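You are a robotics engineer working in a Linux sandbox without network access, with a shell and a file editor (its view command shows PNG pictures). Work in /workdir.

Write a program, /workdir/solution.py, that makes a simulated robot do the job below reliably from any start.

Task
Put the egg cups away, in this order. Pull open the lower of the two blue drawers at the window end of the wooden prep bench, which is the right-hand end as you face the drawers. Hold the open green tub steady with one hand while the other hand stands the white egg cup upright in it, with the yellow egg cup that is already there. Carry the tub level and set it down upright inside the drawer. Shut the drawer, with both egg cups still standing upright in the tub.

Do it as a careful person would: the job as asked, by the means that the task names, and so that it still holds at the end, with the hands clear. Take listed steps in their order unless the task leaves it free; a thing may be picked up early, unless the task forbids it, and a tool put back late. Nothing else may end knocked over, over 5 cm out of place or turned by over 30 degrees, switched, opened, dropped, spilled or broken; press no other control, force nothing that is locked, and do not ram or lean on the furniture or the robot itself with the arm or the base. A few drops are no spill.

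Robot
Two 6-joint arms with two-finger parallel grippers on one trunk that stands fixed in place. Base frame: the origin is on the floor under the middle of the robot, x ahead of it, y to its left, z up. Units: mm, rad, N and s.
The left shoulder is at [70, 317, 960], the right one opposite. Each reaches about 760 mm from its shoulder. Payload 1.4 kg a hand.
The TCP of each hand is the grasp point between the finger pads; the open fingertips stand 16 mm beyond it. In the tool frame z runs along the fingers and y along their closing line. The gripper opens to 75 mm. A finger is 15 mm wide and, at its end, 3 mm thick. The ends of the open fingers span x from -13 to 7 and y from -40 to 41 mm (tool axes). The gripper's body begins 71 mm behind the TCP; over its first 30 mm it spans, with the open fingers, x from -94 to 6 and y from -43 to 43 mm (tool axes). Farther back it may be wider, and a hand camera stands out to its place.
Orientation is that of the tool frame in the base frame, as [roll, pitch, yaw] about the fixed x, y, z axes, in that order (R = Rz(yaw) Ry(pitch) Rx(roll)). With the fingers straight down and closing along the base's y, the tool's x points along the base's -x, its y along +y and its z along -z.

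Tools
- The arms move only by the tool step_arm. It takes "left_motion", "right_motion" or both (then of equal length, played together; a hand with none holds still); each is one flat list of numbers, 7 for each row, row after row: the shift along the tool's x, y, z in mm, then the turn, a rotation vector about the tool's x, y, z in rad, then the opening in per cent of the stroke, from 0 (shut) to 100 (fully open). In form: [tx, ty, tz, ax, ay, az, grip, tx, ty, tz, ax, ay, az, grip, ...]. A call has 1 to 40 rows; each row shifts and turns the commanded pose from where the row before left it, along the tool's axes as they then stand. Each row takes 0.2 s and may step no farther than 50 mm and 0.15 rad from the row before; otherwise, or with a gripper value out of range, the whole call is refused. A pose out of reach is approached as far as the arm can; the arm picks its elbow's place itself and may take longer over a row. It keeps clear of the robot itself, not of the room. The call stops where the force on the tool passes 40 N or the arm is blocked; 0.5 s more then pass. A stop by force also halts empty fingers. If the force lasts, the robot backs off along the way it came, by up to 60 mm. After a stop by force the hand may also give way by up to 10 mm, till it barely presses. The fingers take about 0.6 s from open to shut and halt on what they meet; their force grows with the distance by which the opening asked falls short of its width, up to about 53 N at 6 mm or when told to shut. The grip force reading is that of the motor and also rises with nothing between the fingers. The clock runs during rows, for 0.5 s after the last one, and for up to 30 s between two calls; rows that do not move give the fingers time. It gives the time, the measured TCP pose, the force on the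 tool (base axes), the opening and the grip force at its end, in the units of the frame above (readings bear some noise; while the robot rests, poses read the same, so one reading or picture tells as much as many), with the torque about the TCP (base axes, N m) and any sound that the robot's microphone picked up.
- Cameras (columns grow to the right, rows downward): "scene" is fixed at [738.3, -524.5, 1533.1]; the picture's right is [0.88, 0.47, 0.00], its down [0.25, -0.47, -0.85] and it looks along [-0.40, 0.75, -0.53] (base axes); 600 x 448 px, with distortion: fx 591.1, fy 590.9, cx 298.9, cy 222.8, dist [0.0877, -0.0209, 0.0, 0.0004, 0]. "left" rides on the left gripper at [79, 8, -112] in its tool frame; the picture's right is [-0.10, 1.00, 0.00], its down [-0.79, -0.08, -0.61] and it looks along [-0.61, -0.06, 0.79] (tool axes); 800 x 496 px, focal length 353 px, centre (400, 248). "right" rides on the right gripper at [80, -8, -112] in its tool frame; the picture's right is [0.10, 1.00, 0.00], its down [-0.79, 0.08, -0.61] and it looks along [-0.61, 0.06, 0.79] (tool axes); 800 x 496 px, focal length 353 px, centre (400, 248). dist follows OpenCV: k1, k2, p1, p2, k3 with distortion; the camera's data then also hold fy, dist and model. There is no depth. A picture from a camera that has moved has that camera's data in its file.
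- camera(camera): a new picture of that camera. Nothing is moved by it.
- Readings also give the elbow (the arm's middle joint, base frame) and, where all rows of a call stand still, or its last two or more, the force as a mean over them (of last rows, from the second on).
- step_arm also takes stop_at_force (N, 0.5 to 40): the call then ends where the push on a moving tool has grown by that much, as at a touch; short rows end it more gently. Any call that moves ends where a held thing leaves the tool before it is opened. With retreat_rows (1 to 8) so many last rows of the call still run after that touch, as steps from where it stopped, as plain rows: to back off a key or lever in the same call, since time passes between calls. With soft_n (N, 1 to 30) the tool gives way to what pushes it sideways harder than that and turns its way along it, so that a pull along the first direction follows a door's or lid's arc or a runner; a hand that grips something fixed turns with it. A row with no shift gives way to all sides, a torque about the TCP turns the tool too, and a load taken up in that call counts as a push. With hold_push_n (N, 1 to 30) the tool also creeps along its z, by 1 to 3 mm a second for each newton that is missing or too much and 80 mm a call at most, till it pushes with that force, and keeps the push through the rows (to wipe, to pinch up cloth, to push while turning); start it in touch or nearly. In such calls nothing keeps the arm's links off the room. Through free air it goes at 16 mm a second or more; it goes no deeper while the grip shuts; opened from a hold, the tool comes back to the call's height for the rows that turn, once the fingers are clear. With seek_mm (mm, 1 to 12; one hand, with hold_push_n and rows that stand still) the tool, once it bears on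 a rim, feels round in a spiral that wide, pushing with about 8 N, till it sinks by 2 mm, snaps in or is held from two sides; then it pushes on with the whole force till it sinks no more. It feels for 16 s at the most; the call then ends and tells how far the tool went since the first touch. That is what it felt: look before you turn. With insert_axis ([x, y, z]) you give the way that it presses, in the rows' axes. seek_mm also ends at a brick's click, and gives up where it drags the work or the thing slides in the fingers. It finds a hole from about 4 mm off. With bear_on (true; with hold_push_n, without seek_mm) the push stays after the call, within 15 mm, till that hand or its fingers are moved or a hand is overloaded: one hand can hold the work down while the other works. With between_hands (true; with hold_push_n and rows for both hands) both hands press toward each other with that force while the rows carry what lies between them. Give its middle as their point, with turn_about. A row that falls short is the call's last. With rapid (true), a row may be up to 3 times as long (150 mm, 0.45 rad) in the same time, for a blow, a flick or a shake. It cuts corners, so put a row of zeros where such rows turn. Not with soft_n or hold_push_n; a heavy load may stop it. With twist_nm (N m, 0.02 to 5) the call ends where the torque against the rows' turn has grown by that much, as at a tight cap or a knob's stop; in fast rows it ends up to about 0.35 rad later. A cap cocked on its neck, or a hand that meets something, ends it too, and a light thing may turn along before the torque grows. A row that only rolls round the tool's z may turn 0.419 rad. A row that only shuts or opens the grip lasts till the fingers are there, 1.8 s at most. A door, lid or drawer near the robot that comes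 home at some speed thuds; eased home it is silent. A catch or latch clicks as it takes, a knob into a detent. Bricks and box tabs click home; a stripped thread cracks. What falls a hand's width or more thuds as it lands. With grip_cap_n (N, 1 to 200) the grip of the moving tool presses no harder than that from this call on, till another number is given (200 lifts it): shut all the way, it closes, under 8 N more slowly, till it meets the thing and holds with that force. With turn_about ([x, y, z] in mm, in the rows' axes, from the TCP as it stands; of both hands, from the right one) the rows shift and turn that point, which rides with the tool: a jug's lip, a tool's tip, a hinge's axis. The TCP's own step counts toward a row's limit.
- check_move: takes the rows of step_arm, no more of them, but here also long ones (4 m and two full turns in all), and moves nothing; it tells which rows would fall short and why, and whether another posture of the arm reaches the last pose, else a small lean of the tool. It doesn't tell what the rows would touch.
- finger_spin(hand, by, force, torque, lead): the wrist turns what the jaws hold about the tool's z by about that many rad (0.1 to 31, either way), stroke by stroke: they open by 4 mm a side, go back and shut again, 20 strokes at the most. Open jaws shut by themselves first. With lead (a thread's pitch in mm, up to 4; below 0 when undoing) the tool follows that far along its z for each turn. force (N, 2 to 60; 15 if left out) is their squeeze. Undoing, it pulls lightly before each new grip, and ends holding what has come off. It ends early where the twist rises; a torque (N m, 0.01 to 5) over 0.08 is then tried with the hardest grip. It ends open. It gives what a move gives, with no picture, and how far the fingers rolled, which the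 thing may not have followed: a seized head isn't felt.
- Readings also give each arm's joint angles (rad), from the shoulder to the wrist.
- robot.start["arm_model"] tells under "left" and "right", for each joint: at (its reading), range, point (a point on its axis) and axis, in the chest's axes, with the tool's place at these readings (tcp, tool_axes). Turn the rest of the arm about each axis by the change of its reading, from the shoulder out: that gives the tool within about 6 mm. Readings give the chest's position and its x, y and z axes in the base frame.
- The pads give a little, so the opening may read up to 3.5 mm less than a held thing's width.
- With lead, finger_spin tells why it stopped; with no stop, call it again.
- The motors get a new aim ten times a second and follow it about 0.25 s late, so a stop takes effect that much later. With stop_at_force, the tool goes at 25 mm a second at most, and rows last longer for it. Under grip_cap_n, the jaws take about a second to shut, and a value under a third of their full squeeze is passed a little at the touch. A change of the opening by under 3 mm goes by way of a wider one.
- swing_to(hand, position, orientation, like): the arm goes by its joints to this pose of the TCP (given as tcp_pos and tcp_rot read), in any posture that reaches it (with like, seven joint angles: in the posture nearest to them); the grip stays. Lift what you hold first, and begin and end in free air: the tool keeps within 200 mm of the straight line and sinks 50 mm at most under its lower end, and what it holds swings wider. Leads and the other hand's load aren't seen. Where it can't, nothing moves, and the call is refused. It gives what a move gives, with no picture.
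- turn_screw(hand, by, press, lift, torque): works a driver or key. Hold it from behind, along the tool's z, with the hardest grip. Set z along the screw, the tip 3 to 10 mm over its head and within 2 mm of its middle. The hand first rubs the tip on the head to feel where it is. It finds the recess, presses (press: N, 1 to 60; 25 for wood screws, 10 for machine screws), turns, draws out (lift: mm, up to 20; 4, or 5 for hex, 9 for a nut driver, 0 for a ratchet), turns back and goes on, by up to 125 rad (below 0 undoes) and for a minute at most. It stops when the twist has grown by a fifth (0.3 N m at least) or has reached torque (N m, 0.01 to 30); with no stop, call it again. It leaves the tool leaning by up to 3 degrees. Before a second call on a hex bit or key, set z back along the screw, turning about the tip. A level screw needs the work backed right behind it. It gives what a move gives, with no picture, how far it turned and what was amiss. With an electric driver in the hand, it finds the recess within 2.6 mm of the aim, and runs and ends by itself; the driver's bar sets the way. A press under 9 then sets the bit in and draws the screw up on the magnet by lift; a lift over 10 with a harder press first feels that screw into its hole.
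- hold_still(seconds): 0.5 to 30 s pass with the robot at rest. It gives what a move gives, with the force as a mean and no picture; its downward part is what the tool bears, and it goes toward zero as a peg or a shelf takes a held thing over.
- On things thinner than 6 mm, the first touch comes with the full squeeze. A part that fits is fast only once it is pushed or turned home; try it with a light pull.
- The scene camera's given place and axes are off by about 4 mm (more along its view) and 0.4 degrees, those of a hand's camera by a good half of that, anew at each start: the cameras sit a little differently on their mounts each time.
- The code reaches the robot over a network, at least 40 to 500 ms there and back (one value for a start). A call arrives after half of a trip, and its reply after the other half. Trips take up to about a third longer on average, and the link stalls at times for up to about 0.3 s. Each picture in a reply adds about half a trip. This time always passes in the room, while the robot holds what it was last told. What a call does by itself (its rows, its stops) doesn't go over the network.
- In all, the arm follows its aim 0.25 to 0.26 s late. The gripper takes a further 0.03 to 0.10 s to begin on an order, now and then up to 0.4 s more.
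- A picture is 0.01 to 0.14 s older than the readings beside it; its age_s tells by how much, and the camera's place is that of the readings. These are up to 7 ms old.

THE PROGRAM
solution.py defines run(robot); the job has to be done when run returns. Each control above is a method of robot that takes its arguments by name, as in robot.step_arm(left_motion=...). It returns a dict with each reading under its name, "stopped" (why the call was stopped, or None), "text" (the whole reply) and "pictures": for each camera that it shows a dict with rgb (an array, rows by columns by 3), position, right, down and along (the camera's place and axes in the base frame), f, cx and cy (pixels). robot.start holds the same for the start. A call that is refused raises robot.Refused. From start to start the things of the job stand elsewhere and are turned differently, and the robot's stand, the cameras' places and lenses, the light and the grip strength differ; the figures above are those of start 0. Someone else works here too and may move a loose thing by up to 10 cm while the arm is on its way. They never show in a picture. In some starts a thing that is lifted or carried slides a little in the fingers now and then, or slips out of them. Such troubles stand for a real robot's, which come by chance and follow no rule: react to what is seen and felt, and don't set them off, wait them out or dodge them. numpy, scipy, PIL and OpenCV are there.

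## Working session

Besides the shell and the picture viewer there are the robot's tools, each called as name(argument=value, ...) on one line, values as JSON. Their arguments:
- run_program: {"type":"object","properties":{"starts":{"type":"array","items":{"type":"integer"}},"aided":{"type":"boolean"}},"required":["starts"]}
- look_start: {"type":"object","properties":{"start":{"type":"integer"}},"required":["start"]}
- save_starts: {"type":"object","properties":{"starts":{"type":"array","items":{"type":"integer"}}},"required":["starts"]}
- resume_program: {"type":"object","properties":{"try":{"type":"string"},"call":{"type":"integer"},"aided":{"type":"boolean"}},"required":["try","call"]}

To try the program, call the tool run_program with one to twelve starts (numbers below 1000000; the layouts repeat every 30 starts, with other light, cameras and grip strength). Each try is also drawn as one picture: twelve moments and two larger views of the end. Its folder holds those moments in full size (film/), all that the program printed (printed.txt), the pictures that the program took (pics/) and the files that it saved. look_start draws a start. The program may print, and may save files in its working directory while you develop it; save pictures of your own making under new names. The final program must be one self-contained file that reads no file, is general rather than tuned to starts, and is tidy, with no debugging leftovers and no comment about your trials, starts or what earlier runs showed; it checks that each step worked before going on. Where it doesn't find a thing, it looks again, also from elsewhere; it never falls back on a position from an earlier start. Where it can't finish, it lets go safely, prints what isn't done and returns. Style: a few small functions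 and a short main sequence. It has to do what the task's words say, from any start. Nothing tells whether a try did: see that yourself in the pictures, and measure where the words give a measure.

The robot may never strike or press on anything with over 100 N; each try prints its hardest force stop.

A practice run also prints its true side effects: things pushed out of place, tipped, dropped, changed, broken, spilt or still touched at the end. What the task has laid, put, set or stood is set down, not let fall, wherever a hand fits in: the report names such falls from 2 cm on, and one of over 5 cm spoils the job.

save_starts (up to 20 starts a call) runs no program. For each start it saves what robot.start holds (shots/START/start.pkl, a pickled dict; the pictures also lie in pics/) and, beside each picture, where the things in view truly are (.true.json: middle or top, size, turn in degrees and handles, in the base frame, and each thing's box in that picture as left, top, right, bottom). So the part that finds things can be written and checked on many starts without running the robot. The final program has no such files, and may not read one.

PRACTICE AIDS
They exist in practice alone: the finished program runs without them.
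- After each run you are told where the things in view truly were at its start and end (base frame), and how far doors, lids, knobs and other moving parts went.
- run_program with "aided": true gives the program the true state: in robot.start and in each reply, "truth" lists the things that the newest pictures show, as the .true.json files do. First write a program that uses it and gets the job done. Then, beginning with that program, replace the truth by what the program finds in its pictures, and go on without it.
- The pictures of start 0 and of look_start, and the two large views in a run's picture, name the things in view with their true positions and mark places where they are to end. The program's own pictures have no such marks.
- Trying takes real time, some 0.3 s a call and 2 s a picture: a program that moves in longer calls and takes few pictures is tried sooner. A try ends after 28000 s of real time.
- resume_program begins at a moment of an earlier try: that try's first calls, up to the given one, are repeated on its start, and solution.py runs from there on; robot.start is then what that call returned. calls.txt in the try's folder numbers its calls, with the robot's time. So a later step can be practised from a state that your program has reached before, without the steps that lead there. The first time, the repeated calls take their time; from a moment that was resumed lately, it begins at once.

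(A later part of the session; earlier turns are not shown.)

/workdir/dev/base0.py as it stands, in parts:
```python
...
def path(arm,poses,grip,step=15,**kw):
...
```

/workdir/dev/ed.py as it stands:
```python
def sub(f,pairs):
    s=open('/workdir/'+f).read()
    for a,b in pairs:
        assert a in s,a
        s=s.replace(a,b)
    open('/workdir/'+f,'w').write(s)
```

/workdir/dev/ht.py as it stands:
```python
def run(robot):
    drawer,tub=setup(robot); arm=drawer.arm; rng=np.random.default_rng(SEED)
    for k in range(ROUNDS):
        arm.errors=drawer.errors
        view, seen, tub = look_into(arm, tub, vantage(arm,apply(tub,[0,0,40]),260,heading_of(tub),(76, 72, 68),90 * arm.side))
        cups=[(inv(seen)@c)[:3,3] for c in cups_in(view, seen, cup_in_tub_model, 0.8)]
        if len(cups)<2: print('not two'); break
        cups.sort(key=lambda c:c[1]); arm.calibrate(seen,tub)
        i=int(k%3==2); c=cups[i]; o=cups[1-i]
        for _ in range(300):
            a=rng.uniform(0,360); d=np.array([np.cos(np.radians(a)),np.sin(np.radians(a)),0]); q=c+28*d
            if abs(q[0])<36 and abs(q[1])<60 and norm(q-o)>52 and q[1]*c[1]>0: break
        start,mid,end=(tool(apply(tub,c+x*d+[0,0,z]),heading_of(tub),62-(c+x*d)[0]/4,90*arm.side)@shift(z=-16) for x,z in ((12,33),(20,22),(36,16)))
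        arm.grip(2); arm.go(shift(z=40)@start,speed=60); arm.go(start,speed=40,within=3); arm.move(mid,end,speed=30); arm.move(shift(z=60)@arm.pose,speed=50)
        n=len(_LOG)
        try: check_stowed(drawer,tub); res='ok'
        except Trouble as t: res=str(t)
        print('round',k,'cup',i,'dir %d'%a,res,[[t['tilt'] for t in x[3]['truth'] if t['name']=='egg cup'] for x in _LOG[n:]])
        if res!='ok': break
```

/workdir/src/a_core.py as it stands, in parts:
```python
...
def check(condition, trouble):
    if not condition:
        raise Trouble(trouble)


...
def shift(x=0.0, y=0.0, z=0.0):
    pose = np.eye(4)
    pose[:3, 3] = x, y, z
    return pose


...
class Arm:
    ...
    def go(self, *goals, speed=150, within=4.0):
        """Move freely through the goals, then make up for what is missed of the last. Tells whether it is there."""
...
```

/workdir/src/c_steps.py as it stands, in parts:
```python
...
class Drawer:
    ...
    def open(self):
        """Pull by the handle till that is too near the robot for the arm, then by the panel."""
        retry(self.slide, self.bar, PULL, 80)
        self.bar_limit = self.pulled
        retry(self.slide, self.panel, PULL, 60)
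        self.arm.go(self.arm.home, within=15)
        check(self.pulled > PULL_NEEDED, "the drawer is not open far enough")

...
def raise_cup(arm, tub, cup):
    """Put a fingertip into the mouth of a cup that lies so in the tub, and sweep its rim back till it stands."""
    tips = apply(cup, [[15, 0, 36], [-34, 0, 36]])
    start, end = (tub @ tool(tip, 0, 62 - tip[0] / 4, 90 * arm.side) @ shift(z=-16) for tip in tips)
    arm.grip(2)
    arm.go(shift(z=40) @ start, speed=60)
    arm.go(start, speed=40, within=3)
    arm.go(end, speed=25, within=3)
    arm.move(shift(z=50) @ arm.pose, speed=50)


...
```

```bash
cd /workdir && grep -v "fit fallen\|fit bench" runs/044_start191/trace.txt | cut -c1-165 | head -175
```

```text
  #1 85.8 r  [ 290 -320 1039] lag  w 74.9 
  #2 [pic 0 left] egg[458, 583, 898] t0 y92.0 lau[451, 48, 925] t4 y95.0 egg[436, -10, 919] t63 y54.0
   fit tub_model q 0.87 seen [450.8  36.1 900.4] head 4.2 lean 3.2 d [ 0.9 -2.4 -4.2]
>> slid 4.21
  #3 90.1 r go<level_tub<hand_over [ 409  -26 1029] lag [-3.2 -0.9  2.9] w 74.9 
  #4 [pic 1 right] egg[458, 583, 898] t0 y92.0 lau[452, 48, 925] t4 y95.0 egg[436, -10, 919] t63 y54.0
   fit tub_model q 0.85 seen [452.1  50.1 903.4] head 3.0 lean 4.1 d [ 2.1 11.7 -1.3]
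   fit tub_model q 0.53 seen [454.8  49.2 899.6] head 1.1 lean 19.7 d [ 4.8 10.6 13. ]
   fit tub_model q 0.58 seen [449.4  47.6 913.8] head 9.5 lean 11.5 d [-0.6  9.1 27.1]
  #5 95.0 r go<hand_over [ 299 -308 1024] lag [3.6 1.2 1.3] w 74.9 
  #6 96.0 l go<carry<hand_over [453 129 927] lag [-5.6  2.9 -6.6] w 2.3 
  #7 99.7 r go<pinch_tub<hand_over [ 356  -11 1031] lag [-2.1 -2.2  3. ] w 30.1 
  #8 [pic 2 right] egg[458, 583, 898] t0 y92.0 lau[452, 47, 925] t4 y95.0 egg[436, -11, 920] t63 y54.0
   fit tub_model q 0.91 seen [457.8  39.1 909.6] head 5.9 lean 3.7 d [7.3 0.7 4.5]
   fit tub_model q 0.91 seen [457.8  39.1 909.6] head 5.9 lean 3.7 d [7.3 0.7 4.5]
  #9 102.7 r go<pinch_tub<hand_over [444 -37 976] lag [-2.   1.4  0.4] w 30.1 
  #10 103.7 r go<pinch_tub<hand_over [444 -41 976] lag [-1.8  1.5 -1.6] w 30.1 
  #11 [pic 3 right] egg[458, 583, 898] t0 y92.0 lau[452, 47, 926] t4 y95.0 egg[437, -11, 920] t63 y54.0
   fit tub_model q 0.92 seen [453.   38.7 912.1] head 5.6 lean 2.7 d [2.6 0.3 7. ]
   fit tub_model q 0.92 seen [452.   38.6 912.4] head 5.7 lean 2.8 d [1.5 0.3 7.3]
  #12 107.3 r go<pinch_tub<hand_over [467 -37 934] lag [-2.1  2.1  7.7] w 30.1 
  #13 108.3 r go<pinch_tub<hand_over [470 -35 927] lag [ 0.1  4.3 10.6] w 30.1 
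  #14 109.3 r go<pinch_tub<hand_over [470 -36 927] lag [ 2.1  6.1 13.3] w 30.1 
  #15 110.3 r go<pinch_tub<hand_over [469 -37 926] lag [ 3.2  6.9 14.9] w 30.1 
  #16 111.8 r grip<take_up<pinch_tub [466 -37 924] lag [ 0.5  6.6 12.5] w 2.0 
  #17 113.4 l grip<hand_over [456 126 930] lag [-3.2  0.4 -4.3] w 30.4 
  #18 116.6 l hand_over [ 415  129 1034] lag [ 2.2  2.2 -7.6] w 30.4 
  #19 119.6 l go<hand_over [ 298  328 1038] lag [ 2.9  1.7 -4.2] w 30.4 
  #20 124.5 r go<carry [509 -61 828] lag [-4.1  0.3  0.9] w 2.0 
  #21 125.5 r go<carry [510 -56 832] lag [-7.2 -1.2 -6.7] w 2.0 
  #22 126.5 r go<carry [513 -54 834] lag [ -8.1  -0.8 -11.5] w 2.0 
  #23 [pic 4 right] egg[458, 583, 898] t0 y92.0 lau[450, 3, 827] t8 y131.0 egg[472, -54, 822] t68 y93.0
   fit tub_model q 0.87 seen [447.    3.5 804.7] head 40.5 lean 0.2 d [-2.   3.  -5.8]
>> slid 5.83
  #24 130.5 l go<level_tub<stand_cup [367  58 953] lag [-3.2  3.4  2.7] w 74.8 
  #25 [pic 5 left] egg[458, 583, 898] t0 y92.0 lau[450, 2, 827] t8 y131.0 egg[472, -54, 822] t68 y93.0
   fit tub_model q 0.93 seen [464.3  -5.3 791.5] head 38.6 lean 7.7 d [ 15.2  -5.8 -19. ]
   fit tub_model q 0.92 seen [464.5  -4.6 791.7] head 38.9 lean 8.5 d [15.6 -5.2 -0.8]
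   fit tub_model q 0.81 seen [463.5  -6.  792. ] head 38.3 lean 6.8 d [14.6 -6.5 -0.5]
  #26 135.3 l go<level_tub<stand_cup [ 289  322 1033] lag [ 1.2  1.4 -7.9] w 74.8 
  #27 137.4 r go<carry<level_tub [516 -55 845] lag [-5.3 -1.5 -1.2] w 2.0 
  #28 139.2 r go<carry<level_tub [514 -54 836] lag [-4.4 -1.8  0.5] w 2.0 
  #29 [pic 6 right] egg[458, 583, 898] t0 y92.0 lau[452, -1, 828] t4 y131.0 egg[474, -57, 824] t64 y91.0
   fit tub_model q 0.72 seen [446.9   1.3 808.3] head 40.1 lean 0.7 d [-3.1  1.1 -3.8]
>> slid 3.77
  #30 143.3 l go<level_tub<stand_cup [371  58 958] lag [-1.6  3.2  3. ] w 74.8 
  #31 144.3 l go<level_tub<stand_cup [374  55 950] lag [-1.2  1.7  5.5] w 74.8 
  #32 [pic 7 left] egg[458, 583, 898] t0 y92.0 lau[452, 0, 828] t4 y131.0 egg[474, -57, 824] t64 y91.0
   fit tub_model q 0.91 seen [464.2  -8.4 792.4] head 38.8 lean 4.1 d [ 14.2  -8.6 -19.7]
   fit tub_model q 0.92 seen [464.9  -8.3 792.4] head 39.1 lean 4.8 d [15.  -8.5 -1.6]
   fit tub_model q 0.91 seen [463.6  -8.6 792.7] head 38.8 lean 3.6 d [13.7 -8.8 -1.4]
  #33 150.1 l go<find_cup<fetch_cup [ 286  451 1070] lag [ 2.1  2.8 -8.2] w 74.8 
  #34 [pic 8 left] egg[458, 583, 898] t0 y92.0 lau[452, 0, 828] t4 y131.0 egg[473, -57, 824] t64 y91.0
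   fit cup_model q 0.87 seen [461.3 574.2 877.1] head -0.0 lean 0.3 d [12.6  3.8 -2.9]
>> like 1.67
  #35 153.8 l go<sight_cup<fetch_cup [425 547 994] lag [ -2.   -1.2 -10.9] w 74.8 
  #36 [pic 9 left] egg[458, 583, 898] t0 y92.0 lau[452, 0, 828] t4 y131.0 egg[473, -57, 824] t64 y91.0
   fit cup_model q 0.75 seen [461.5 577.3 876.5] head -0.0 lean 0.3 d [-0.8  2.8 -3.5]
>> like 1.55
  #37 156.0 l go<sight_cup<fetch_cup [442 568 946] lag [  2.3  -2.  -15.2] w 74.8 
  #38 [pic 10 left] egg[445, 646, 898] t0 y97.0 lau[452, 0, 828] t4 y131.0 egg[473, -56, 824] t64 y91.0
   fit cup_model q 0.42 seen [465.9 583.3 897.6] head 34.5 lean 1.4 d [ 3.8  6.4 17.6]
>> like 0.46
>> Trying again: the white egg cup is not where it was
  #39 160.2 l go<free<retry [ 287  330 1052] lag [ 4.6  3.4 -3.2] w 74.8 
  #40 163.9 l go<level_tub<stand_cup [367  55 953] lag [-2.   2.6  2.7] w 74.8 
  #41 [pic 11 left] egg[445, 646, 898] t0 y97.0 lau[452, 0, 827] t4 y131.0 egg[473, -56, 824] t64 y91.0
   fit tub_model q 0.93 seen [465.6  -8.6 791.4] head 39.0 lean 4.2 d [ 15.7  -8.8 -20.7]
   fit tub_model q 0.92 seen [465.6  -8.2 791.6] head 39.1 lean 4.7 d [15.7 -8.5 -2.4]
   fit tub_model q 0.91 seen [465.1  -9.4 791.8] head 38.7 lean 3.4 d [15.1 -9.6 -2.3]
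  #42 169.8 l go<find_cup<fetch_cup [ 288  451 1073] lag [ 2.6  3.4 -7.8] w 74.8 
  #43 [pic 12 left] egg[445, 646, 898] t0 y97.0 lau[452, 0, 827] t4 y131.0 egg[473, -56, 824] t64 y91.0
   fit cup_model q 0.81 seen [448.6 635.2 879.1] head -0.0 lean 0.1 d [ 7.   9.4 -0.9]
>> like 1.26
  #44 173.5 l go<sight_cup<fetch_cup [417 601 993] lag [  0.5  -3.1 -11.6] w 74.8 
  #45 [pic 13 left] egg[445, 646, 898] t0 y97.0 lau[452, 0, 827] t4 y131.0 egg[473, -56, 824] t64 y91.0
   fit cup_model q 0.75 seen [448.3 639.6 877.7] head -0.0 lean 0.2 d [-0.5  4.8 -2.3]
>> like 1.40
  #46 175.8 l go<sight_cup<fetch_cup [428 632 947] lag [  2.6  -0.6 -16. ] w 74.8 
  #47 [pic 14 left] egg[445, 646, 898] t0 y97.0 lau[452, 1, 827] t4 y131.0 egg[473, -56, 824] t64 y91.0
   fit cup_model q 0.72 seen [451.1 642.5 877.3] head 41.1 lean 0.6 d [ 2.7  3.4 -2.7]
>> like 1.14
  #48 178.9 l go<fetch_cup<stand_cup [443 644 916] lag [  0.1  -3.6 -10.3] w 74.8 
  #49 179.9 l go<fetch_cup<stand_cup [445 646 907] lag [ -0.2  -4.8 -13.1] w 74.8 
  #50 180.8 l go<fetch_cup<stand_cup [446 648 912] lag [  0.6  -3.7 -11.5] w 74.8 
  #51 183.2 l grip<take_up<fetch_cup [446 648 913] lag [  0.8  -3.6 -10.5] w 52.3 
  #52 191.8 l go<carry<stand_cup [418  31 921] lag [0.9 0.1 7.9] w 52.3 
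  #53 192.8 l go<carry<stand_cup [418  31 914] lag [ 0.3 -0.4  6.5] w 52.3 
  #54 193.8 l go<carry<stand_cup [415  29 892] lag [-2.5  1.1  1.3] w 52.3 
  #55 [pic 15 left] egg[411, 33, 877] t4 y18.0 lau[452, 1, 827] t4 y131.0 egg[473, -56, 823] t64 y91.0
   fit tub_model q 0.85 seen [452.6   2.6 816.5] head 40.4 lean 0.7 d [2.6 2.4 4.4]
   fit tub_model q 0.85 seen [452.6   2.6 816.5] head 40.4 lean 0.7 d [2.6 2.4 4.4]
  #56 197.1 l go<carry<set_down [423  24 850] lag [-0.2 -3.9  7.4] w 52.3 
  #57 198.1 l go<carry<set_down [421  29 842] lag [-0.8 -4.   6.2] w 52.3 
  #58 199.9 l touch_down<set_down<stand_cup [419  30 837] lag [-0.9 -4.   6.5] w 52.3 
  #59 201.7 l touch_down<set_down<stand_cup [420  28 834] lag [ 0.9 -6.5  9.5] w 52.3 
  #60 203.5 l touch_down<set_down<stand_cup [422  27 831] lag [ 4.2 -8.8 12.7] w 52.3 
  #61 205.2 l touch_down<set_down<stand_cup [423  25 829] lag [  6.1 -11.5  16.4] w 52.3 
  #62 207.2 l set_down<stand_cup<retry [423  24 829] lag [-0.1 -4.9  6.2] w 52.3 
  #63 208.6 l grip<set_down<stand_cup [424  24 829] lag [ 0.2 -4.7  6.2] w 61.1 
  #64 211.2 l set_down<stand_cup<retry [415  32 875] lag [-2.7 -1.3 -4.6] w 61.1 
  #65 213.2 l go<look_into<stand_cup [388  41 941] lag [ 0.   1.1 -4.6] w 75.1 
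  #66 [pic 16 left] egg[418, 27, 815] t5 y19.0 lau[453, -3, 823] t5 y131.0 egg[474, -60, 821] t64 y91.0
   fit tub_model q 0.88 seen [446.7  -4.3 807.1] head 40.4 lean 1.4 d [-3.3 -4.5 -4.9]
   fit tub_model q 0.88 seen [446.7  -4.3 807.1] head 40.4 lean 1.4 d [-3.3 -4.5 -4.9]
   fit cup_in_tub_model q 0.96 seen [411.   26.3 810.9] head 52.1 lean 1.4 d [-2.8 -2.   0.6]
>> cups [-7.5 46.3  4.6] 0.96
  #67 218.0 l go<stand_cup<retry [ 294  316 1017] lag [ 1.9  0.2 -9.4] w 75.1 
  #68 223.4 r go<carry<stow_tub [504 132 669] lag [-7.2 -5.8 -3.1] w 2.0 
  #69 [pic 17 right] egg[403, 207, 649] t3 y22.0 lau[440, 179, 656] t3 y135.0 egg[465, 124, 653] t63 y94.0
   fit tub_model q 0.95 seen [432.2 181.  640.8] head 43.8 lean 2.0 d [-4.  -1.1 -3.2]
>> slid 3.21
  #70 225.9 r go<carry<set_down [508 136 652] lag [-6.8 -5.5 -3.7] w 2.0 
  #71 227.7 r touch_down<set_down<stow_tub [508 137 649] lag [-4.9 -4.1 -0.4] w 2.0 
  #72 229.4 r touch_down<set_down<stow_tub [508 137 644] lag [-4.3 -2.8  1. ] w 2.0 
  #73 231.2 r touch_down<set_down<stow_tub [508 138 643] lag [-3.5 -0.9  5.2] w 2.0 
  #74 233.0 r set_down<stow_tub [508 139 644] lag [-6.4 -4.6 -2.7] w 2.0 
  #75 235.0 r grip<set_down<stow_tub [508 138 643] lag [-6.6 -5.8 -3.2] w 24.1 
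  #76 237.6 r set_down<stow_tub [509 139 699] lag [-1.4  0.7 -4.9] w 24.1 
  #77 239.8 r stow_tub [508 139 746] lag [-2.4  0.1 -7.4] w 24.1 
  #78 245.6 r go<stow_tub [ 303 -312 1038] lag [ 0.5  0.6 -2. ] w 24.1 
  #79 248.5 l check_stowed<stow_tub [410 171 924] lag [-0.3 -1.7 -1. ] w 75.1 
  #80 251.1 l go<look_into<check_cups [440 138 768] lag [-0.6 -7.4  4.4] w 75.1 
  #81 [pic 18 left] egg[407, 213, 620] t0 y22.0 lau[444, 186, 625] t0 y135.0 egg[468, 130, 622] t60 y92.0
   fit tub_model q 1.00 seen [440.8 177.6 595.8] head 42.5 lean 1.6 d [ 1.  -9.7 -2.2]
   fit tub_model q 1.00 seen [440.8 177.6 595.8] head 42.5 lean 1.6 d [ 1.  -9.7 -2.2]
   fit cup_in_tub_model q 0.63 seen [456.3 122.3 600.3] head 30.7 lean 1.6 d [ -1.4 -37.   -0.2]
   fit cup_in_tub_model q 0.97 seen [406.  208.1 598.9] head 49.4 lean 1.6 d [-0.8 -0.8  0.2]
>> cups [-5.1 45.9  4.2] 0.97
>> cups [-22.9 -54.8   3.4] 1.00 [-23.5 -54.5   3.4] 1.00
  #82 258.2 l grip<raise_cup<check_cups [440 138 767] lag [-0.5 -7.6  4. ] w 1.5 
  #83 261.2 l go<raise_cup<check_cups [446 124 682] lag [-3.2 -5.7 -5.6] w 1.5 
  #84 262.1 l go<raise_cup<check_cups [448 122 692] lag [-4.1 -5.7 -5.8] w 1.5 
  #85 264.5 l go<raise_cup<check_cups [452 119 663] lag [-1.2 -8.7  5.2] w 1.5 
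  #86 266.3 l go<raise_cup<check_cups [450 121 651] lag [ -0.5 -10.2   4.3] w 1.5 
  #87 269.9 l go<raise_cup<check_cups [491 134 653] lag [ -2.7 -13.5   4.9] w 1.5 
  #88 270.9 l go<raise_cup<check_cups [495 137 653] lag [ -0.7 -14.1   5.9] w 1.5 
  #89 273.3 l raise_cup<check_cups<retry [492 140 688] lag [ -3.8 -11.   -9.7] w 1.5 
>> Trying again: an egg cup had fallen over in the tub
  #90 275.4 l go<look_into<check_cups [430 157 766] lag [-2.6 -6.8 -7.6] w 75.1 
  #91 [pic 19 left] egg[418, 211, 620] t0 y28.0 lau[458, 188, 625] t0 y141.0 egg[501, 153, 620] t0 y87.0
   fit tub_model q 1.00 seen [452.8 188.9 596.9] head 49.2 lean 0.6 d [12.9  1.7 -1.1]
   fit tub_model q 1.00 seen [452.8 188.9 596.9] head 49.2 lean 0.7 d [12.9  1.7 -1.1]
   fit cup_in_tub_model q 1.00 seen [495.8 153.9 601.4] head 40.2 lean 0.6 d [ 24.2 -18.6   0.4]
   fit cup_in_tub_model q 0.97 seen [415.4 214.2 600.9] head 53.2 lean 0.6 d [ 0.1 -1.8  0.1]
>> cups [  1.7 -55.5   4.3] 1.00 [-5.3 44.8  4.1] 0.97
>> cups [  5.8 -64.    4.1] 1.00 [  6.6 -64.    4.2] 1.00
  #92 283.3 l check_stowed<stow_tub [415 175 913] lag [-1.5 -0.9 -9.4] w 75.1 
  #93 286.9 l take_hold<slide<retry [347  45 802] lag [ 2.9 -7.5  9.7] w 62.1 
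  #94 [pic 20 left] egg[418, 211, 620] t0 y28.0 lau[458, 188, 625] t0 y141.0 egg[501, 153, 620] t0 y87.0
   fit panel_model q 1.00 seen [252.   38.2  -2.2] head 43.7 lean 0.3 d [ 3.6 -2.  -2.2]
>> front 381.00 381.06
  #95 289.8 l go<take_hold<slide [326  47 727] lag [ 4.1 -9.4  8.7] w 62.1 
  #96 292.0 l go<take_hold<slide [322  51 681] lag [-1.5 -9.3  7.1] w 62.1 
  #97 293.0 l go<take_hold<slide [327  50 680] lag [ -2.5 -10.9   4.6] w 62.1 
  #98 294.6 l grip<take_hold<slide [327  50 680] lag [ -2.4 -10.7   4.6] w 30.1 
  #99 298.0 l press<slide<retry [378 102 679] lag [-17.  -21.9   1. ] w 29.8 
  #100 300.0 l press<slide<retry [378 101 679] lag [ -2.9 -12.2   4.5] w 29.9 
  #101 302.0 l grip<slide<retry [377 101 679] lag [ -3.6 -12.    4.6] w 56.0 
  #102 304.2 l slide<retry<shut [391 108 768] lag [-5.1 -5.  -7. ] w 56.0 
  #103 306.5 l slide<retry<shut [427 103 943] lag [ -4.8  -2.7 -13. ] w 56.0  left hand out of reach, approached as far as the arm can: row 9 (row 9: joint 4 at its 
>> pulled 309.09
  #104 310.1 l take_hold<slide<retry [328  99 743] lag [3.7 3.1 4. ] w 38.1 
  #105 [pic 21 left] egg[468, 262, 620] t0 y28.0 lau[508, 238, 625] t0 y141.0 egg[552, 204, 620] t0 y87.0
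   fit panel_model q 0.98 seen [304.5  90.9  -7.8] head 43.1 lean 0.2 d [ 3.9  1.2 -7.8]
>> front 309.09 303.36
  #106 313.6 l go<take_hold<slide [291  82 672] lag [2.8 5.4 2.3] w 38.1 
  #107 315.8 l go<take_hold<slide [311  96 640] lag [0.8 2.1 3. ] w 38.1 
  #108 317.4 l grip<take_hold<slide [310  96 639] lag [0.1 2.  2. ] w 10.7 
  #109 325.7 l press<slide<retry [528 313 637] lag [-4.7  6.4 -0.3] w 10.7  heard: click
  #110 327.4 l press<slide<retry [528 314 636] lag [-35.3 -11.6  -2.8] w 10.7 stopped in row 5 (left hand): the force on the tool changed by as much as was asked; th
  #111 328.5 l press<slide<retry [528 313 636] lag [-0.1  0.7  1.8] w 10.7 
  #112 330.1 l grip<slide<retry [528 313 636] lag [-0.1  0.7  1.7] w 37.0 
  #113 332.3 l slide<retry<shut [465 250 709] lag [-1.1  1.1 -6.2] w 37.0 
  #114 [pic 22 left] egg[686, 480, 620] t0 y28.0 lau[726, 456, 625] t0 y141.0 egg[769, 422, 620] t0 y87.0
```

```bash
cd /workdir && head -2 runs/035_start151/trace.txt | cut -c1-150; grep -n "stow_tub" runs/033_start151/trace.txt | tail -8 | cut -c1-140; grep -n "SEED\|ROUNDS" runs/035_start151/solution.py | head; cat runs/035_start151/printed.txt
```

```text
  #1 189.1 l  [ 297  322 1036] lag  w 74.7 
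  #2 190.3 r go<look_into [ 399 -176  765] lag [ 1.1  0.9 -0.2] w 74.9 
106:  #75 171.3 r touch_down<set_down<stow_tub [ 435 -249  628] lag [-1.  -1.7  3.5] w 2.4 
107:  #76 173.3 r set_down<stow_tub [ 440 -248  629] lag [-3.9 -1.2 -4.7] w 2.4 
109:  #77 175.1 r grip<set_down<stow_tub [ 441 -248  628] lag [-3.3 -1.1 -5. ] w 24.2 
110:  #78 177.9 r set_down<stow_tub [ 438 -248  686] lag [ 0.5 -0.7 -4.9] w 24.2 
111:  #79 180.6 r stow_tub [ 399 -246  738] lag [ 2.1 -0.4 -3.4] w 24.2 
112:  #80 184.6 r go<stow_tub [ 296 -309 1040] lag [-0.6 -1.  -3.9] w 24.2 
113:  #81 188.7 r check_stowed<stow_tub [ 396 -179  917] lag [-2.5 -3.  -2.2] w 24.2 
120:  #84 195.6 r stow_tub [ 399 -176  909] lag [-1.3 -1.9 -8.7] w 74.3 
897:    drawer,tub=setup(robot); arm=drawer.arm; rng=np.random.default_rng(SEED)
898:    for k in range(ROUNDS):
915:SEED,ROUNDS=1,9
Trying again: an egg cup had fallen over in the tub
round 0 cup 0 dir 184 ok 0 60 0 0
round 1 cup 0 dir 51 ok 0 0
round 2 cup 1 dir 341 ok 0 0
Trying again: an egg cup had fallen over in the tub
round 3 cup 0 dir 152 ok 0 60 0 0
round 4 cup 0 dir 297 ok 0 0
Trying again: an egg cup had fallen over in the tub
round 5 cup 1 dir 147 ok 60 0 0 0
Trying again: an egg cup had fallen over in the tub
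round 6 cup 0 dir 197 ok 0 60 0 0
Trying again: an egg cup had fallen over in the tub
round 7 cup 0 dir 193 ok 0 58 0 3
round 8 cup 1 dir 283 ok 0 2
```

```bash
cd /workdir && sed -i 's/cups=\[(inv(seen)@c)\[:3,3\] for c in cups_in/cups=[(inv(seen)@c)[:3,3] for c,_ in cups_in/' dev/ht.py && (cat src/a_core.py src/b_vision.py src/c_steps.py dev/hs.py dev/ht.py; echo 'SEED,ROUNDS=5,14'; cat dev/hook.py) > solution.py; python -c "import ast;ast.parse(open('solution.py').read())"
```

```text
(no output)
```

resume_program(try="033_start151", call=81, aided=true)

```text
start 151: the program ran to its end; ended at 736 s after 198 calls; force stops 40, the hardest at 52 N; side effects: none; picture: runs/045_start151/film.png
truly, at the start (base frame, mm): fourth lower bench drawer from the left middle [712.0, -151.0, 619.0], slid to 0.0 (shut 0.0, open 405.0); egg cup middle [534.0, 141.0, 898.0], turned -120.0 degrees; laundry pod tub middle [570.0, -130.0, 907.0], turned 90.0 degrees; pod tub top [570.0, -130.0, 884.0], turned 90.0 degrees; egg cup middle [585.0, -155.0, 902.0], turned 90.0 degrees; third upper bench drawer from the left middle [713.0, 283.0, 754.0], slid to 0.0 (shut 0.0, open 405.0); fourth upper bench drawer from the left middle [713.0, -151.0, 754.0], slid to 0.0 (shut 0.0, open 405.0); third lower bench drawer from the left middle [712.0, 283.0, 619.0], slid to -0.0 (shut 0.0, open 405.0); orange half middle [842.0, 258.0, 911.0], turned 90.0 degrees; egg middle [805.0, 117.0, 913.0], turned -84.0 degrees
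truly, at the end (base frame, mm): fourth lower bench drawer from the left middle [414.0, -151.0, 619.0], slid to 298.4 (shut 0.0, open 405.0); egg cup middle [508.0, -96.0, 620.0], turned 154.0 degrees; laundry pod tub middle [500.0, -141.0, 625.0], turned 82.0 degrees; pod tub top [500.0, -141.0, 602.0], turned 82.0 degrees; fourth lower bench drawer from the left top [470.0, -151.0, 598.0], turned -90.0 degrees; fourth upper bench drawer from the left middle [712.0, -151.0, 754.0], slid to 0.1 (shut 0.0, open 405.0); egg cup middle [516.0, -186.0, 620.0], turned 93.0 degrees; water measure middle [810.0, -44.0, 918.0], turned 90.0 degrees; egg middle [805.0, 47.0, 913.0], turned -82.0 degrees; small plate middle [865.0, -190.0, 889.0], turned 90.0 degrees; egg middle [805.0, 117.0, 913.0], turned -84.0 degrees; egg middle [860.0, 47.0, 913.0], turned -86.0 degrees
truly, parts that move: fourth lower bench drawer from the left slides from 0 (shut) to 405 (open) mm: 0 at the start, 0 to 298.5 on the way, 298.4 at the end; third upper bench drawer from the left slides from 0 (shut) to 405 (open) mm: 0 at the start, 0 to 0 on the way, 0 at the end; fourth upper bench drawer from the left slides from 0 (shut) to 405 (open) mm: 0 at the start, 0 to 0.1 on the way, 0.1 at the end; third lower bench drawer from the left slides from 0 (shut) to 405 (open) mm: -0 at the start, -0 to -0 on the way, -0 at the end
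round 0 cup 0 dir 289 ok 0 0
Trying again: an egg cup had fallen over in the tub
round 1 cup 0 dir 185 ok 0 60 0 0
round 2 cup 1 dir 19 ok 0 0
Trying again: an egg cup had fallen over in the tub
round 3 cup 0 dir 138 ok 0 60 0 0
Trying again: an egg cup had fallen over in the tub
round 4 cup 0 dir 147 ok 0 60 0 0
round 5 cup 1 dir 16 ok 0 0
round 6 cup 0 dir 84 ok 0 0
round 7 cup 0 dir 156 ok 0 0
Trying again: the tub is not where it should be
round 8 cup 1 dir 350 ok 0 0 0 0
round 9 cup 0 dir 141 ok 0 0
round 10 cup 0 dir 177 ok 0 0
round 11 cup 1 dir 243 ok 0 0
Trying again: the tub is not where it should be
round 12 cup 0 dir 200 ok 0 0 0 0
round 13 cup 0 dir 97 ok 0 0
```

```bash
cd /workdir && grep "stopped in\|pic \|>> round\|>> cups" runs/045_start151/trace.txt | cut -c1-130 | sed 's/stopped in row/STOP/' | head -110
```

```text
  #3 [pic 0 right] egg[434, -121, 620] t0 y172.0 lau[434, -167, 625] t0 y89.0 egg[449, -192, 620] t0 y89.0
>> cups [ 14.4 -26.6   4.3] 1.00 [-2.4 45.6  4.3] 1.00
  #11 [pic 1 right] egg[443, -129, 620] t0 y174.0 lau[445, -175, 625] t0 y91.0 egg[461, -216, 620] t0 y81.0
>> cups [-0.  44.9  4.3] 1.00 [ 16.  -40.    3.2] 0.91
>> cups 
>> round 0 cup 0 dir 289 ok 0 0
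  #15 [pic 2 right] egg[443, -129, 620] t0 y174.0 lau[445, -175, 625] t0 y91.0 egg[461, -216, 620] t0 y81.0
>> cups [-1.1 45.4  4.2] 1.00 [ 15.4 -40.9   3.3] 0.94
  #23 [pic 3 right] egg[440, -129, 620] t0 y175.0 lau[443, -175, 625] t0 y92.0 egg[437, -213, 622] t60 y88.0
>> cups [-0.6 46.6  4.3] 1.00
>> cups [-12.5 -37.7   4.3] 0.99 [-12.1 -38.    4.5] 0.99
  #32 [pic 4 right] egg[440, -129, 620] t0 y175.0 lau[443, -175, 625] t0 y92.0 egg[461, -216, 620] t0 y86.0
>> cups [-1.3 45.6  4.3] 1.00 [ 17.6 -42.    4.2] 0.98
>> cups [ 3.5 51.8  4.5] 0.97 [ 1.6 52.7  4.4] 0.96
>> round 1 cup 0 dir 185 ok 0 60 0 0
  #36 [pic 5 right] egg[440, -129, 620] t0 y175.0 lau[443, -175, 625] t0 y92.0 egg[461, -216, 620] t0 y86.0
>> cups [-1.2 45.6  4.2] 1.00 [ 17.2 -40.7   3.5] 0.95
  #44 [pic 6 right] egg[475, -111, 620] t0 y158.0 lau[473, -157, 625] t0 y87.0 egg[488, -199, 620] t0 y81.0
>> cups [-1.8 46.3  4.1] 1.00 [ 16.4 -42.1   3.7] 0.95
>> cups [ 3.5 51.1  4. ] 0.95 [ 2.9 50.7  4.1] 0.95
>> round 2 cup 1 dir 19 ok 0 0
  #47 [pic 7 right] egg[475, -111, 620] t0 y158.0 lau[473, -157, 625] t0 y87.0 egg[488, -199, 620] t0 y81.0
>> cups [-1.4 46.5  4.3] 1.00 [ 16.9 -41.    4. ] 0.99
  #55 [pic 8 right] egg[475, -111, 620] t0 y158.0 lau[473, -157, 625] t0 y87.0 egg[470, -185, 622] t60 y80.0
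>> cups [-0.7 46.   4.3] 1.00
>> cups [ -4.7 -27.5   4.5] 1.00 [ -4.5 -27.9   4.5] 1.00
  #64 [pic 9 right] egg[475, -111, 620] t0 y158.0 lau[473, -157, 625] t0 y87.0 egg[491, -199, 620] t0 y93.0
>> cups [-2.  46.3  4.4] 1.00 [ 19.9 -41.4   4.7] 0.95
>> cups [ 1.8 52.6  4.3] 0.99 [ 1.9 52.3  4.3] 0.99
>> round 3 cup 0 dir 138 ok 0 60 0 0
  #68 [pic 10 right] egg[475, -111, 620] t0 y158.0 lau[473, -157, 625] t0 y87.0 egg[491, -199, 620] t0 y93.0
>> cups [ 20.1 -41.8   3.4] 1.00 [-1.4 45.4  4.2] 1.00
  #77 [pic 11 right] egg[475, -111, 620] t0 y158.0 lau[473, -157, 625] t0 y87.0 egg[472, -188, 622] t60 y81.0
>> cups [-0.6 45.9  4.3] 1.00
>> cups [ -3.4 -29.4   4.5] 1.00 [ -5.  -29.6   4.5] 1.00
  #85 [pic 12 right] egg[475, -111, 620] t0 y158.0 lau[473, -157, 625] t0 y87.0 egg[493, -200, 620] t0 y98.0
>> cups [-1.5 45.6  4.4] 1.00 [ 22.2 -42.7   4.7] 0.95
>> cups [ 3.8 51.5  4.4] 0.99 [ 2.5 51.7  4.5] 0.96
>> round 4 cup 0 dir 147 ok 0 60 0 0
  #89 [pic 13 right] egg[475, -111, 620] t0 y158.0 lau[473, -157, 625] t0 y87.0 egg[493, -200, 620] t0 y98.0
>> cups [-1.3 45.3  4.2] 1.00 [ 21.8 -41.8   3.4] 0.93
  #98 [pic 14 right] egg[508, -96, 620] t0 y154.0 lau[500, -141, 625] t0 y82.0 egg[516, -186, 620] t0 y93.0
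>> cups [-0.4 45.1  4. ] 1.00 [ 21.3 -43.5   3.8] 0.94
>> cups [ 5.5 49.6  3.9] 0.86
>> round 5 cup 1 dir 16 ok 0 0
  #102 [pic 15 right] egg[508, -96, 620] t0 y154.0 lau[500, -141, 625] t0 y82.0 egg[516, -186, 620] t0 y93.0
>> cups [ 21.9 -42.7   3.9] 0.99 [ 0.8 45.4  4.2] 0.98
  #104 478.1 r go [ 477 -166  705] lag [-27.6  13.5  23.5] w 2.1 STOP 12 (right hand): the force on the tool passed its 
  #105 480.4 r go [ 478 -168  705] lag [-32.3   7.8  60.3] w 2.1 STOP 8 (right hand): the force on the tool passed its l
  #106 482.6 r  [ 478 -168  705] lag [-38.2 -15.4  77.8] w 2.1 STOP 7 (right hand): the force on the tool passed its lim
  #110 492.4 r go<look_into<check_cups [ 451 -146  883] lag [-23.  -72.9 226.6] w 75.0 STOP 4 (right hand): the force on
  #111 [pic 16 right] egg[508, -96, 620] t0 y154.0 lau[500, -141, 625] t0 y82.0 egg[516, -186, 620] t0 y93.0
>> cups [-0.1 45.2  4. ] 0.99 [ 21.2 -44.3   4.1] 0.90
>> cups [ 2.3 46.2  4. ] 0.87 [ 2.7 46.   4. ] 0.86
>> round 6 cup 0 dir 84 ok 0 0
  #113 504.3 r go<look_into [ 457 -143  880] lag [ 2.9 10.3 98.8] w 74.9 STOP 9 (right hand): the force on the tool pass
  #114 [pic 17 right] egg[508, -96, 620] t0 y154.0 lau[500, -141, 625] t0 y82.0 egg[516, -186, 620] t0 y93.0
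>> cups [-0.2 45.1  4.1] 1.00 [ 22.  -42.2   3.9] 0.90
  #116 511.8 r go [ 475 -158  788] lag [-18.3  33.2  99.2] w 3.1 STOP 16 (right hand): the force on the tool passed its 
  #117 514.5 r go [ 469 -166  787] lag [-30.9  16.9 142.1] w 3.2 STOP 10 (right hand): the force on the tool passed its 
  #118 517.9 r  [ 467 -171  786] lag [-14.8  -1.7 156.9] w 3.2 STOP 13 (right hand): the force on the tool passed its li
  #121 524.8 r go<look_into<check_cups [ 463 -142  887] lag [ -2.7 -31.2 117.5] w 74.6 STOP 5 (right hand): the force on
  #122 [pic 18 right] egg[508, -96, 620] t0 y154.0 lau[500, -141, 625] t0 y82.0 egg[516, -186, 620] t0 y93.0
>> cups [-0.2 42.8  4.1] 0.93 [ 25.1 -46.3   3.8] 0.85
>> cups [ 3.3 47.6  4. ] 0.95 [ 2.9 47.7  3.9] 0.93
>> round 7 cup 0 dir 156 ok 0 0
  #124 534.4 r go<look_into [ 456 -153  878] lag [ -6.9  -3.8 106.1] w 74.5 STOP 8 (right hand): the force on the tool p
  #125 [pic 19 right] egg[508, -96, 620] t0 y154.0 lau[500, -141, 625] t0 y82.0 egg[516, -186, 620] t0 y93.0
>> cups [-0.9 45.5  4.1] 1.00 [ 21.5 -41.    3.9] 0.94
  #127 541.4 r go [ 473 -135  811] lag [-37.5 -24.3 123.4] w 1.4 STOP 13 (right hand): the force on the tool passed its 
  #128 545.0 r go [ 471 -134  788] lag [-43.5 -30.9 141.6] w 1.4 STOP 14 (right hand): the force on the tool passed its 
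  #129 549.1 r  [ 485 -107  733] lag [-50.9   4.6 105. ] w 1.3 STOP 17 (right hand): the arm was blocked (forearm on som
  #132 556.3 r go<look_into<check_cups [ 471 -136  886] lag [ -0.7 -26.9 115.6] w 75.0 STOP 5 (right hand): the force on
  #133 [pic 20 right] egg[508, -96, 620] t0 y154.0 lau[500, -141, 625] t0 y82.0 egg[516, -186, 620] t0 y93.0
  #135 561.3 r go<look_into<check_cups [ 466 -148  880] lag [  4.3 -32.1 219.5] w 74.9 STOP 3 (right hand): the force on
  #136 [pic 21 right] egg[508, -96, 620] t0 y154.0 lau[500, -141, 625] t0 y82.0 egg[516, -186, 620] t0 y93.0
>> cups [13.1 41.4  4.5] 0.99 [ 24.2 -49.5   4.3] 0.91
>> cups [ 28.7 -48.3   4.5] 0.87 [ 29.2 -48.9   4.6] 0.86
>> round 8 cup 1 dir 350 ok 0 0 0 0
  #138 572.5 r go<look_into [ 459 -144  880] lag [ 0.9 13.2 98.6] w 74.9 STOP 9 (right hand): the force on the tool pass
  #139 [pic 22 right] egg[508, -96, 620] t0 y154.0 lau[500, -141, 625] t0 y82.0 egg[516, -186, 620] t0 y93.0
>> cups [-1.1 45.2  4.1] 1.00 [ 22.7 -43.1   4. ] 0.94
  #141 579.7 r go [ 483 -147  803] lag [-10.   41.8 115.5] w 1.9 STOP 14 (right hand): the force on the tool passed its 
  #142 582.3 r go [ 493 -142  789] lag [-10.1  39.3 144.4] w 1.6 STOP 9 (right hand): the force on the tool passed its l
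  #143 585.5 r  [ 500 -139  780] lag [ 11.7  25.2 151.1] w 1.6 STOP 13 (right hand): the force on the tool passed its li
  #147 595.0 r go<look_into<check_cups [ 463 -144  883] lag [ -9.8 -62.6 231.9] w 74.7 STOP 4 (right hand): the force on
  #148 [pic 23 right] egg[508, -96, 620] t0 y154.0 lau[500, -141, 625] t0 y82.0 egg[516, -186, 620] t0 y93.0
>> cups [ 23.  -42.6   4.3] 0.96 [-0.4 45.4  4. ] 0.93
>> cups [ 2.7 46.5  4.1] 0.91 [ 2.8 46.3  4. ] 0.89
>> round 9 cup 0 dir 141 ok 0 0
  #150 605.9 r go<look_into [ 458 -148  880] lag [-1.5  7.9 98.1] w 74.7 STOP 8 (right hand): the force on the tool pass
  #151 [pic 24 right] egg[508, -96, 620] t0 y154.0 lau[500, -141, 625] t0 y82.0 egg[516, -186, 620] t0 y93.0
>> cups [-0.9 45.3  4.1] 1.00 [ 21.8 -43.8   4.1] 0.84
  #153 613.1 r go [ 482 -152  803] lag [ -9.2  43.4 115.1] w 1.4 STOP 14 (right hand): the force on the tool passed its 
  #154 615.8 r go [ 487 -150  801] lag [-12.6  39.4 156.5] w 1.4 STOP 10 (right hand): the force on the tool passed its 
  #155 618.8 r  [ 491 -148  799] lag [ 13.4  35.7 170.2] w 1.4 STOP 12 (right hand): the force on the tool passed its li
  #159 628.1 r go<look_into<check_cups [ 462 -150  886] lag [ -9.7 -66.7 240. ] w 74.9 STOP 4 (right hand): the force on
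  #160 [pic 25 right] egg[508, -96, 620] t0 y154.0 lau[500, -141, 625] t0 y82.0 egg[516, -186, 620] t0 y93.0
>> cups [ 24.1 -42.6   4.1] 0.90 [ 1.1 43.8  4.1] 0.88
>> cups [ 3.  46.7  4.1] 0.96 [ 3.1 46.2  4.1] 0.95
>> round 10 cup 0 dir 177 ok 0 0
  #162 639.2 r go<look_into [ 461 -145  880] lag [ 1.4 13.1 96.7] w 74.7 STOP 9 (right hand): the force on the tool pass
  #163 [pic 26 right] egg[508, -96, 620] t0 y154.0 lau[500, -141, 625] t0 y82.0 egg[516, -186, 620] t0 y93.0
>> cups [-0.9 45.3  4.1] 1.00 [ 22.4 -43.3   4.1] 0.88
  #165 646.1 r go [ 485 -152  891] lag [ 14.1 -43.2 216.7] w 2.5 STOP 12 (right hand): the force on the tool passed its 
  #166 650.5 r go [ 480 -131  830] lag [-19.1 -21.2 184.7] w 2.5 STOP 18 (right hand): the force on the tool passed its 
  #167 654.2 r  [ 480 -128  818] lag [ -5.1   1.6 189.1] w 2.5 STOP 15 (right hand): the force on the tool passed its li
  #171 663.5 r go<look_into<check_cups [ 461 -149  884] lag [-12.9 -62.9 227.1] w 74.9 STOP 4 (right hand): the force on
  #172 [pic 27 right] egg[508, -96, 620] t0 y154.0 lau[500, -141, 625] t0 y82.0 egg[516, -186, 620] t0 y93.0
>> cups [-0.9 45.5  4. ] 0.91 [ 22.8 -43.8   4.2] 0.90
```

```bash
cd /workdir && python - <<'E'
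import sys; sys.path.insert(0,'dev')
from ed import sub
sub('src/c_steps.py',[
('''    arm.go(shift(z=40) @ start, speed=60)
''','''    check(arm.go(shift(z=40) @ start, speed=60, within=6), "the fallen egg cup cannot be reached")
''')])
E
sh dev/mk.sh
```

```text
(no output)
```

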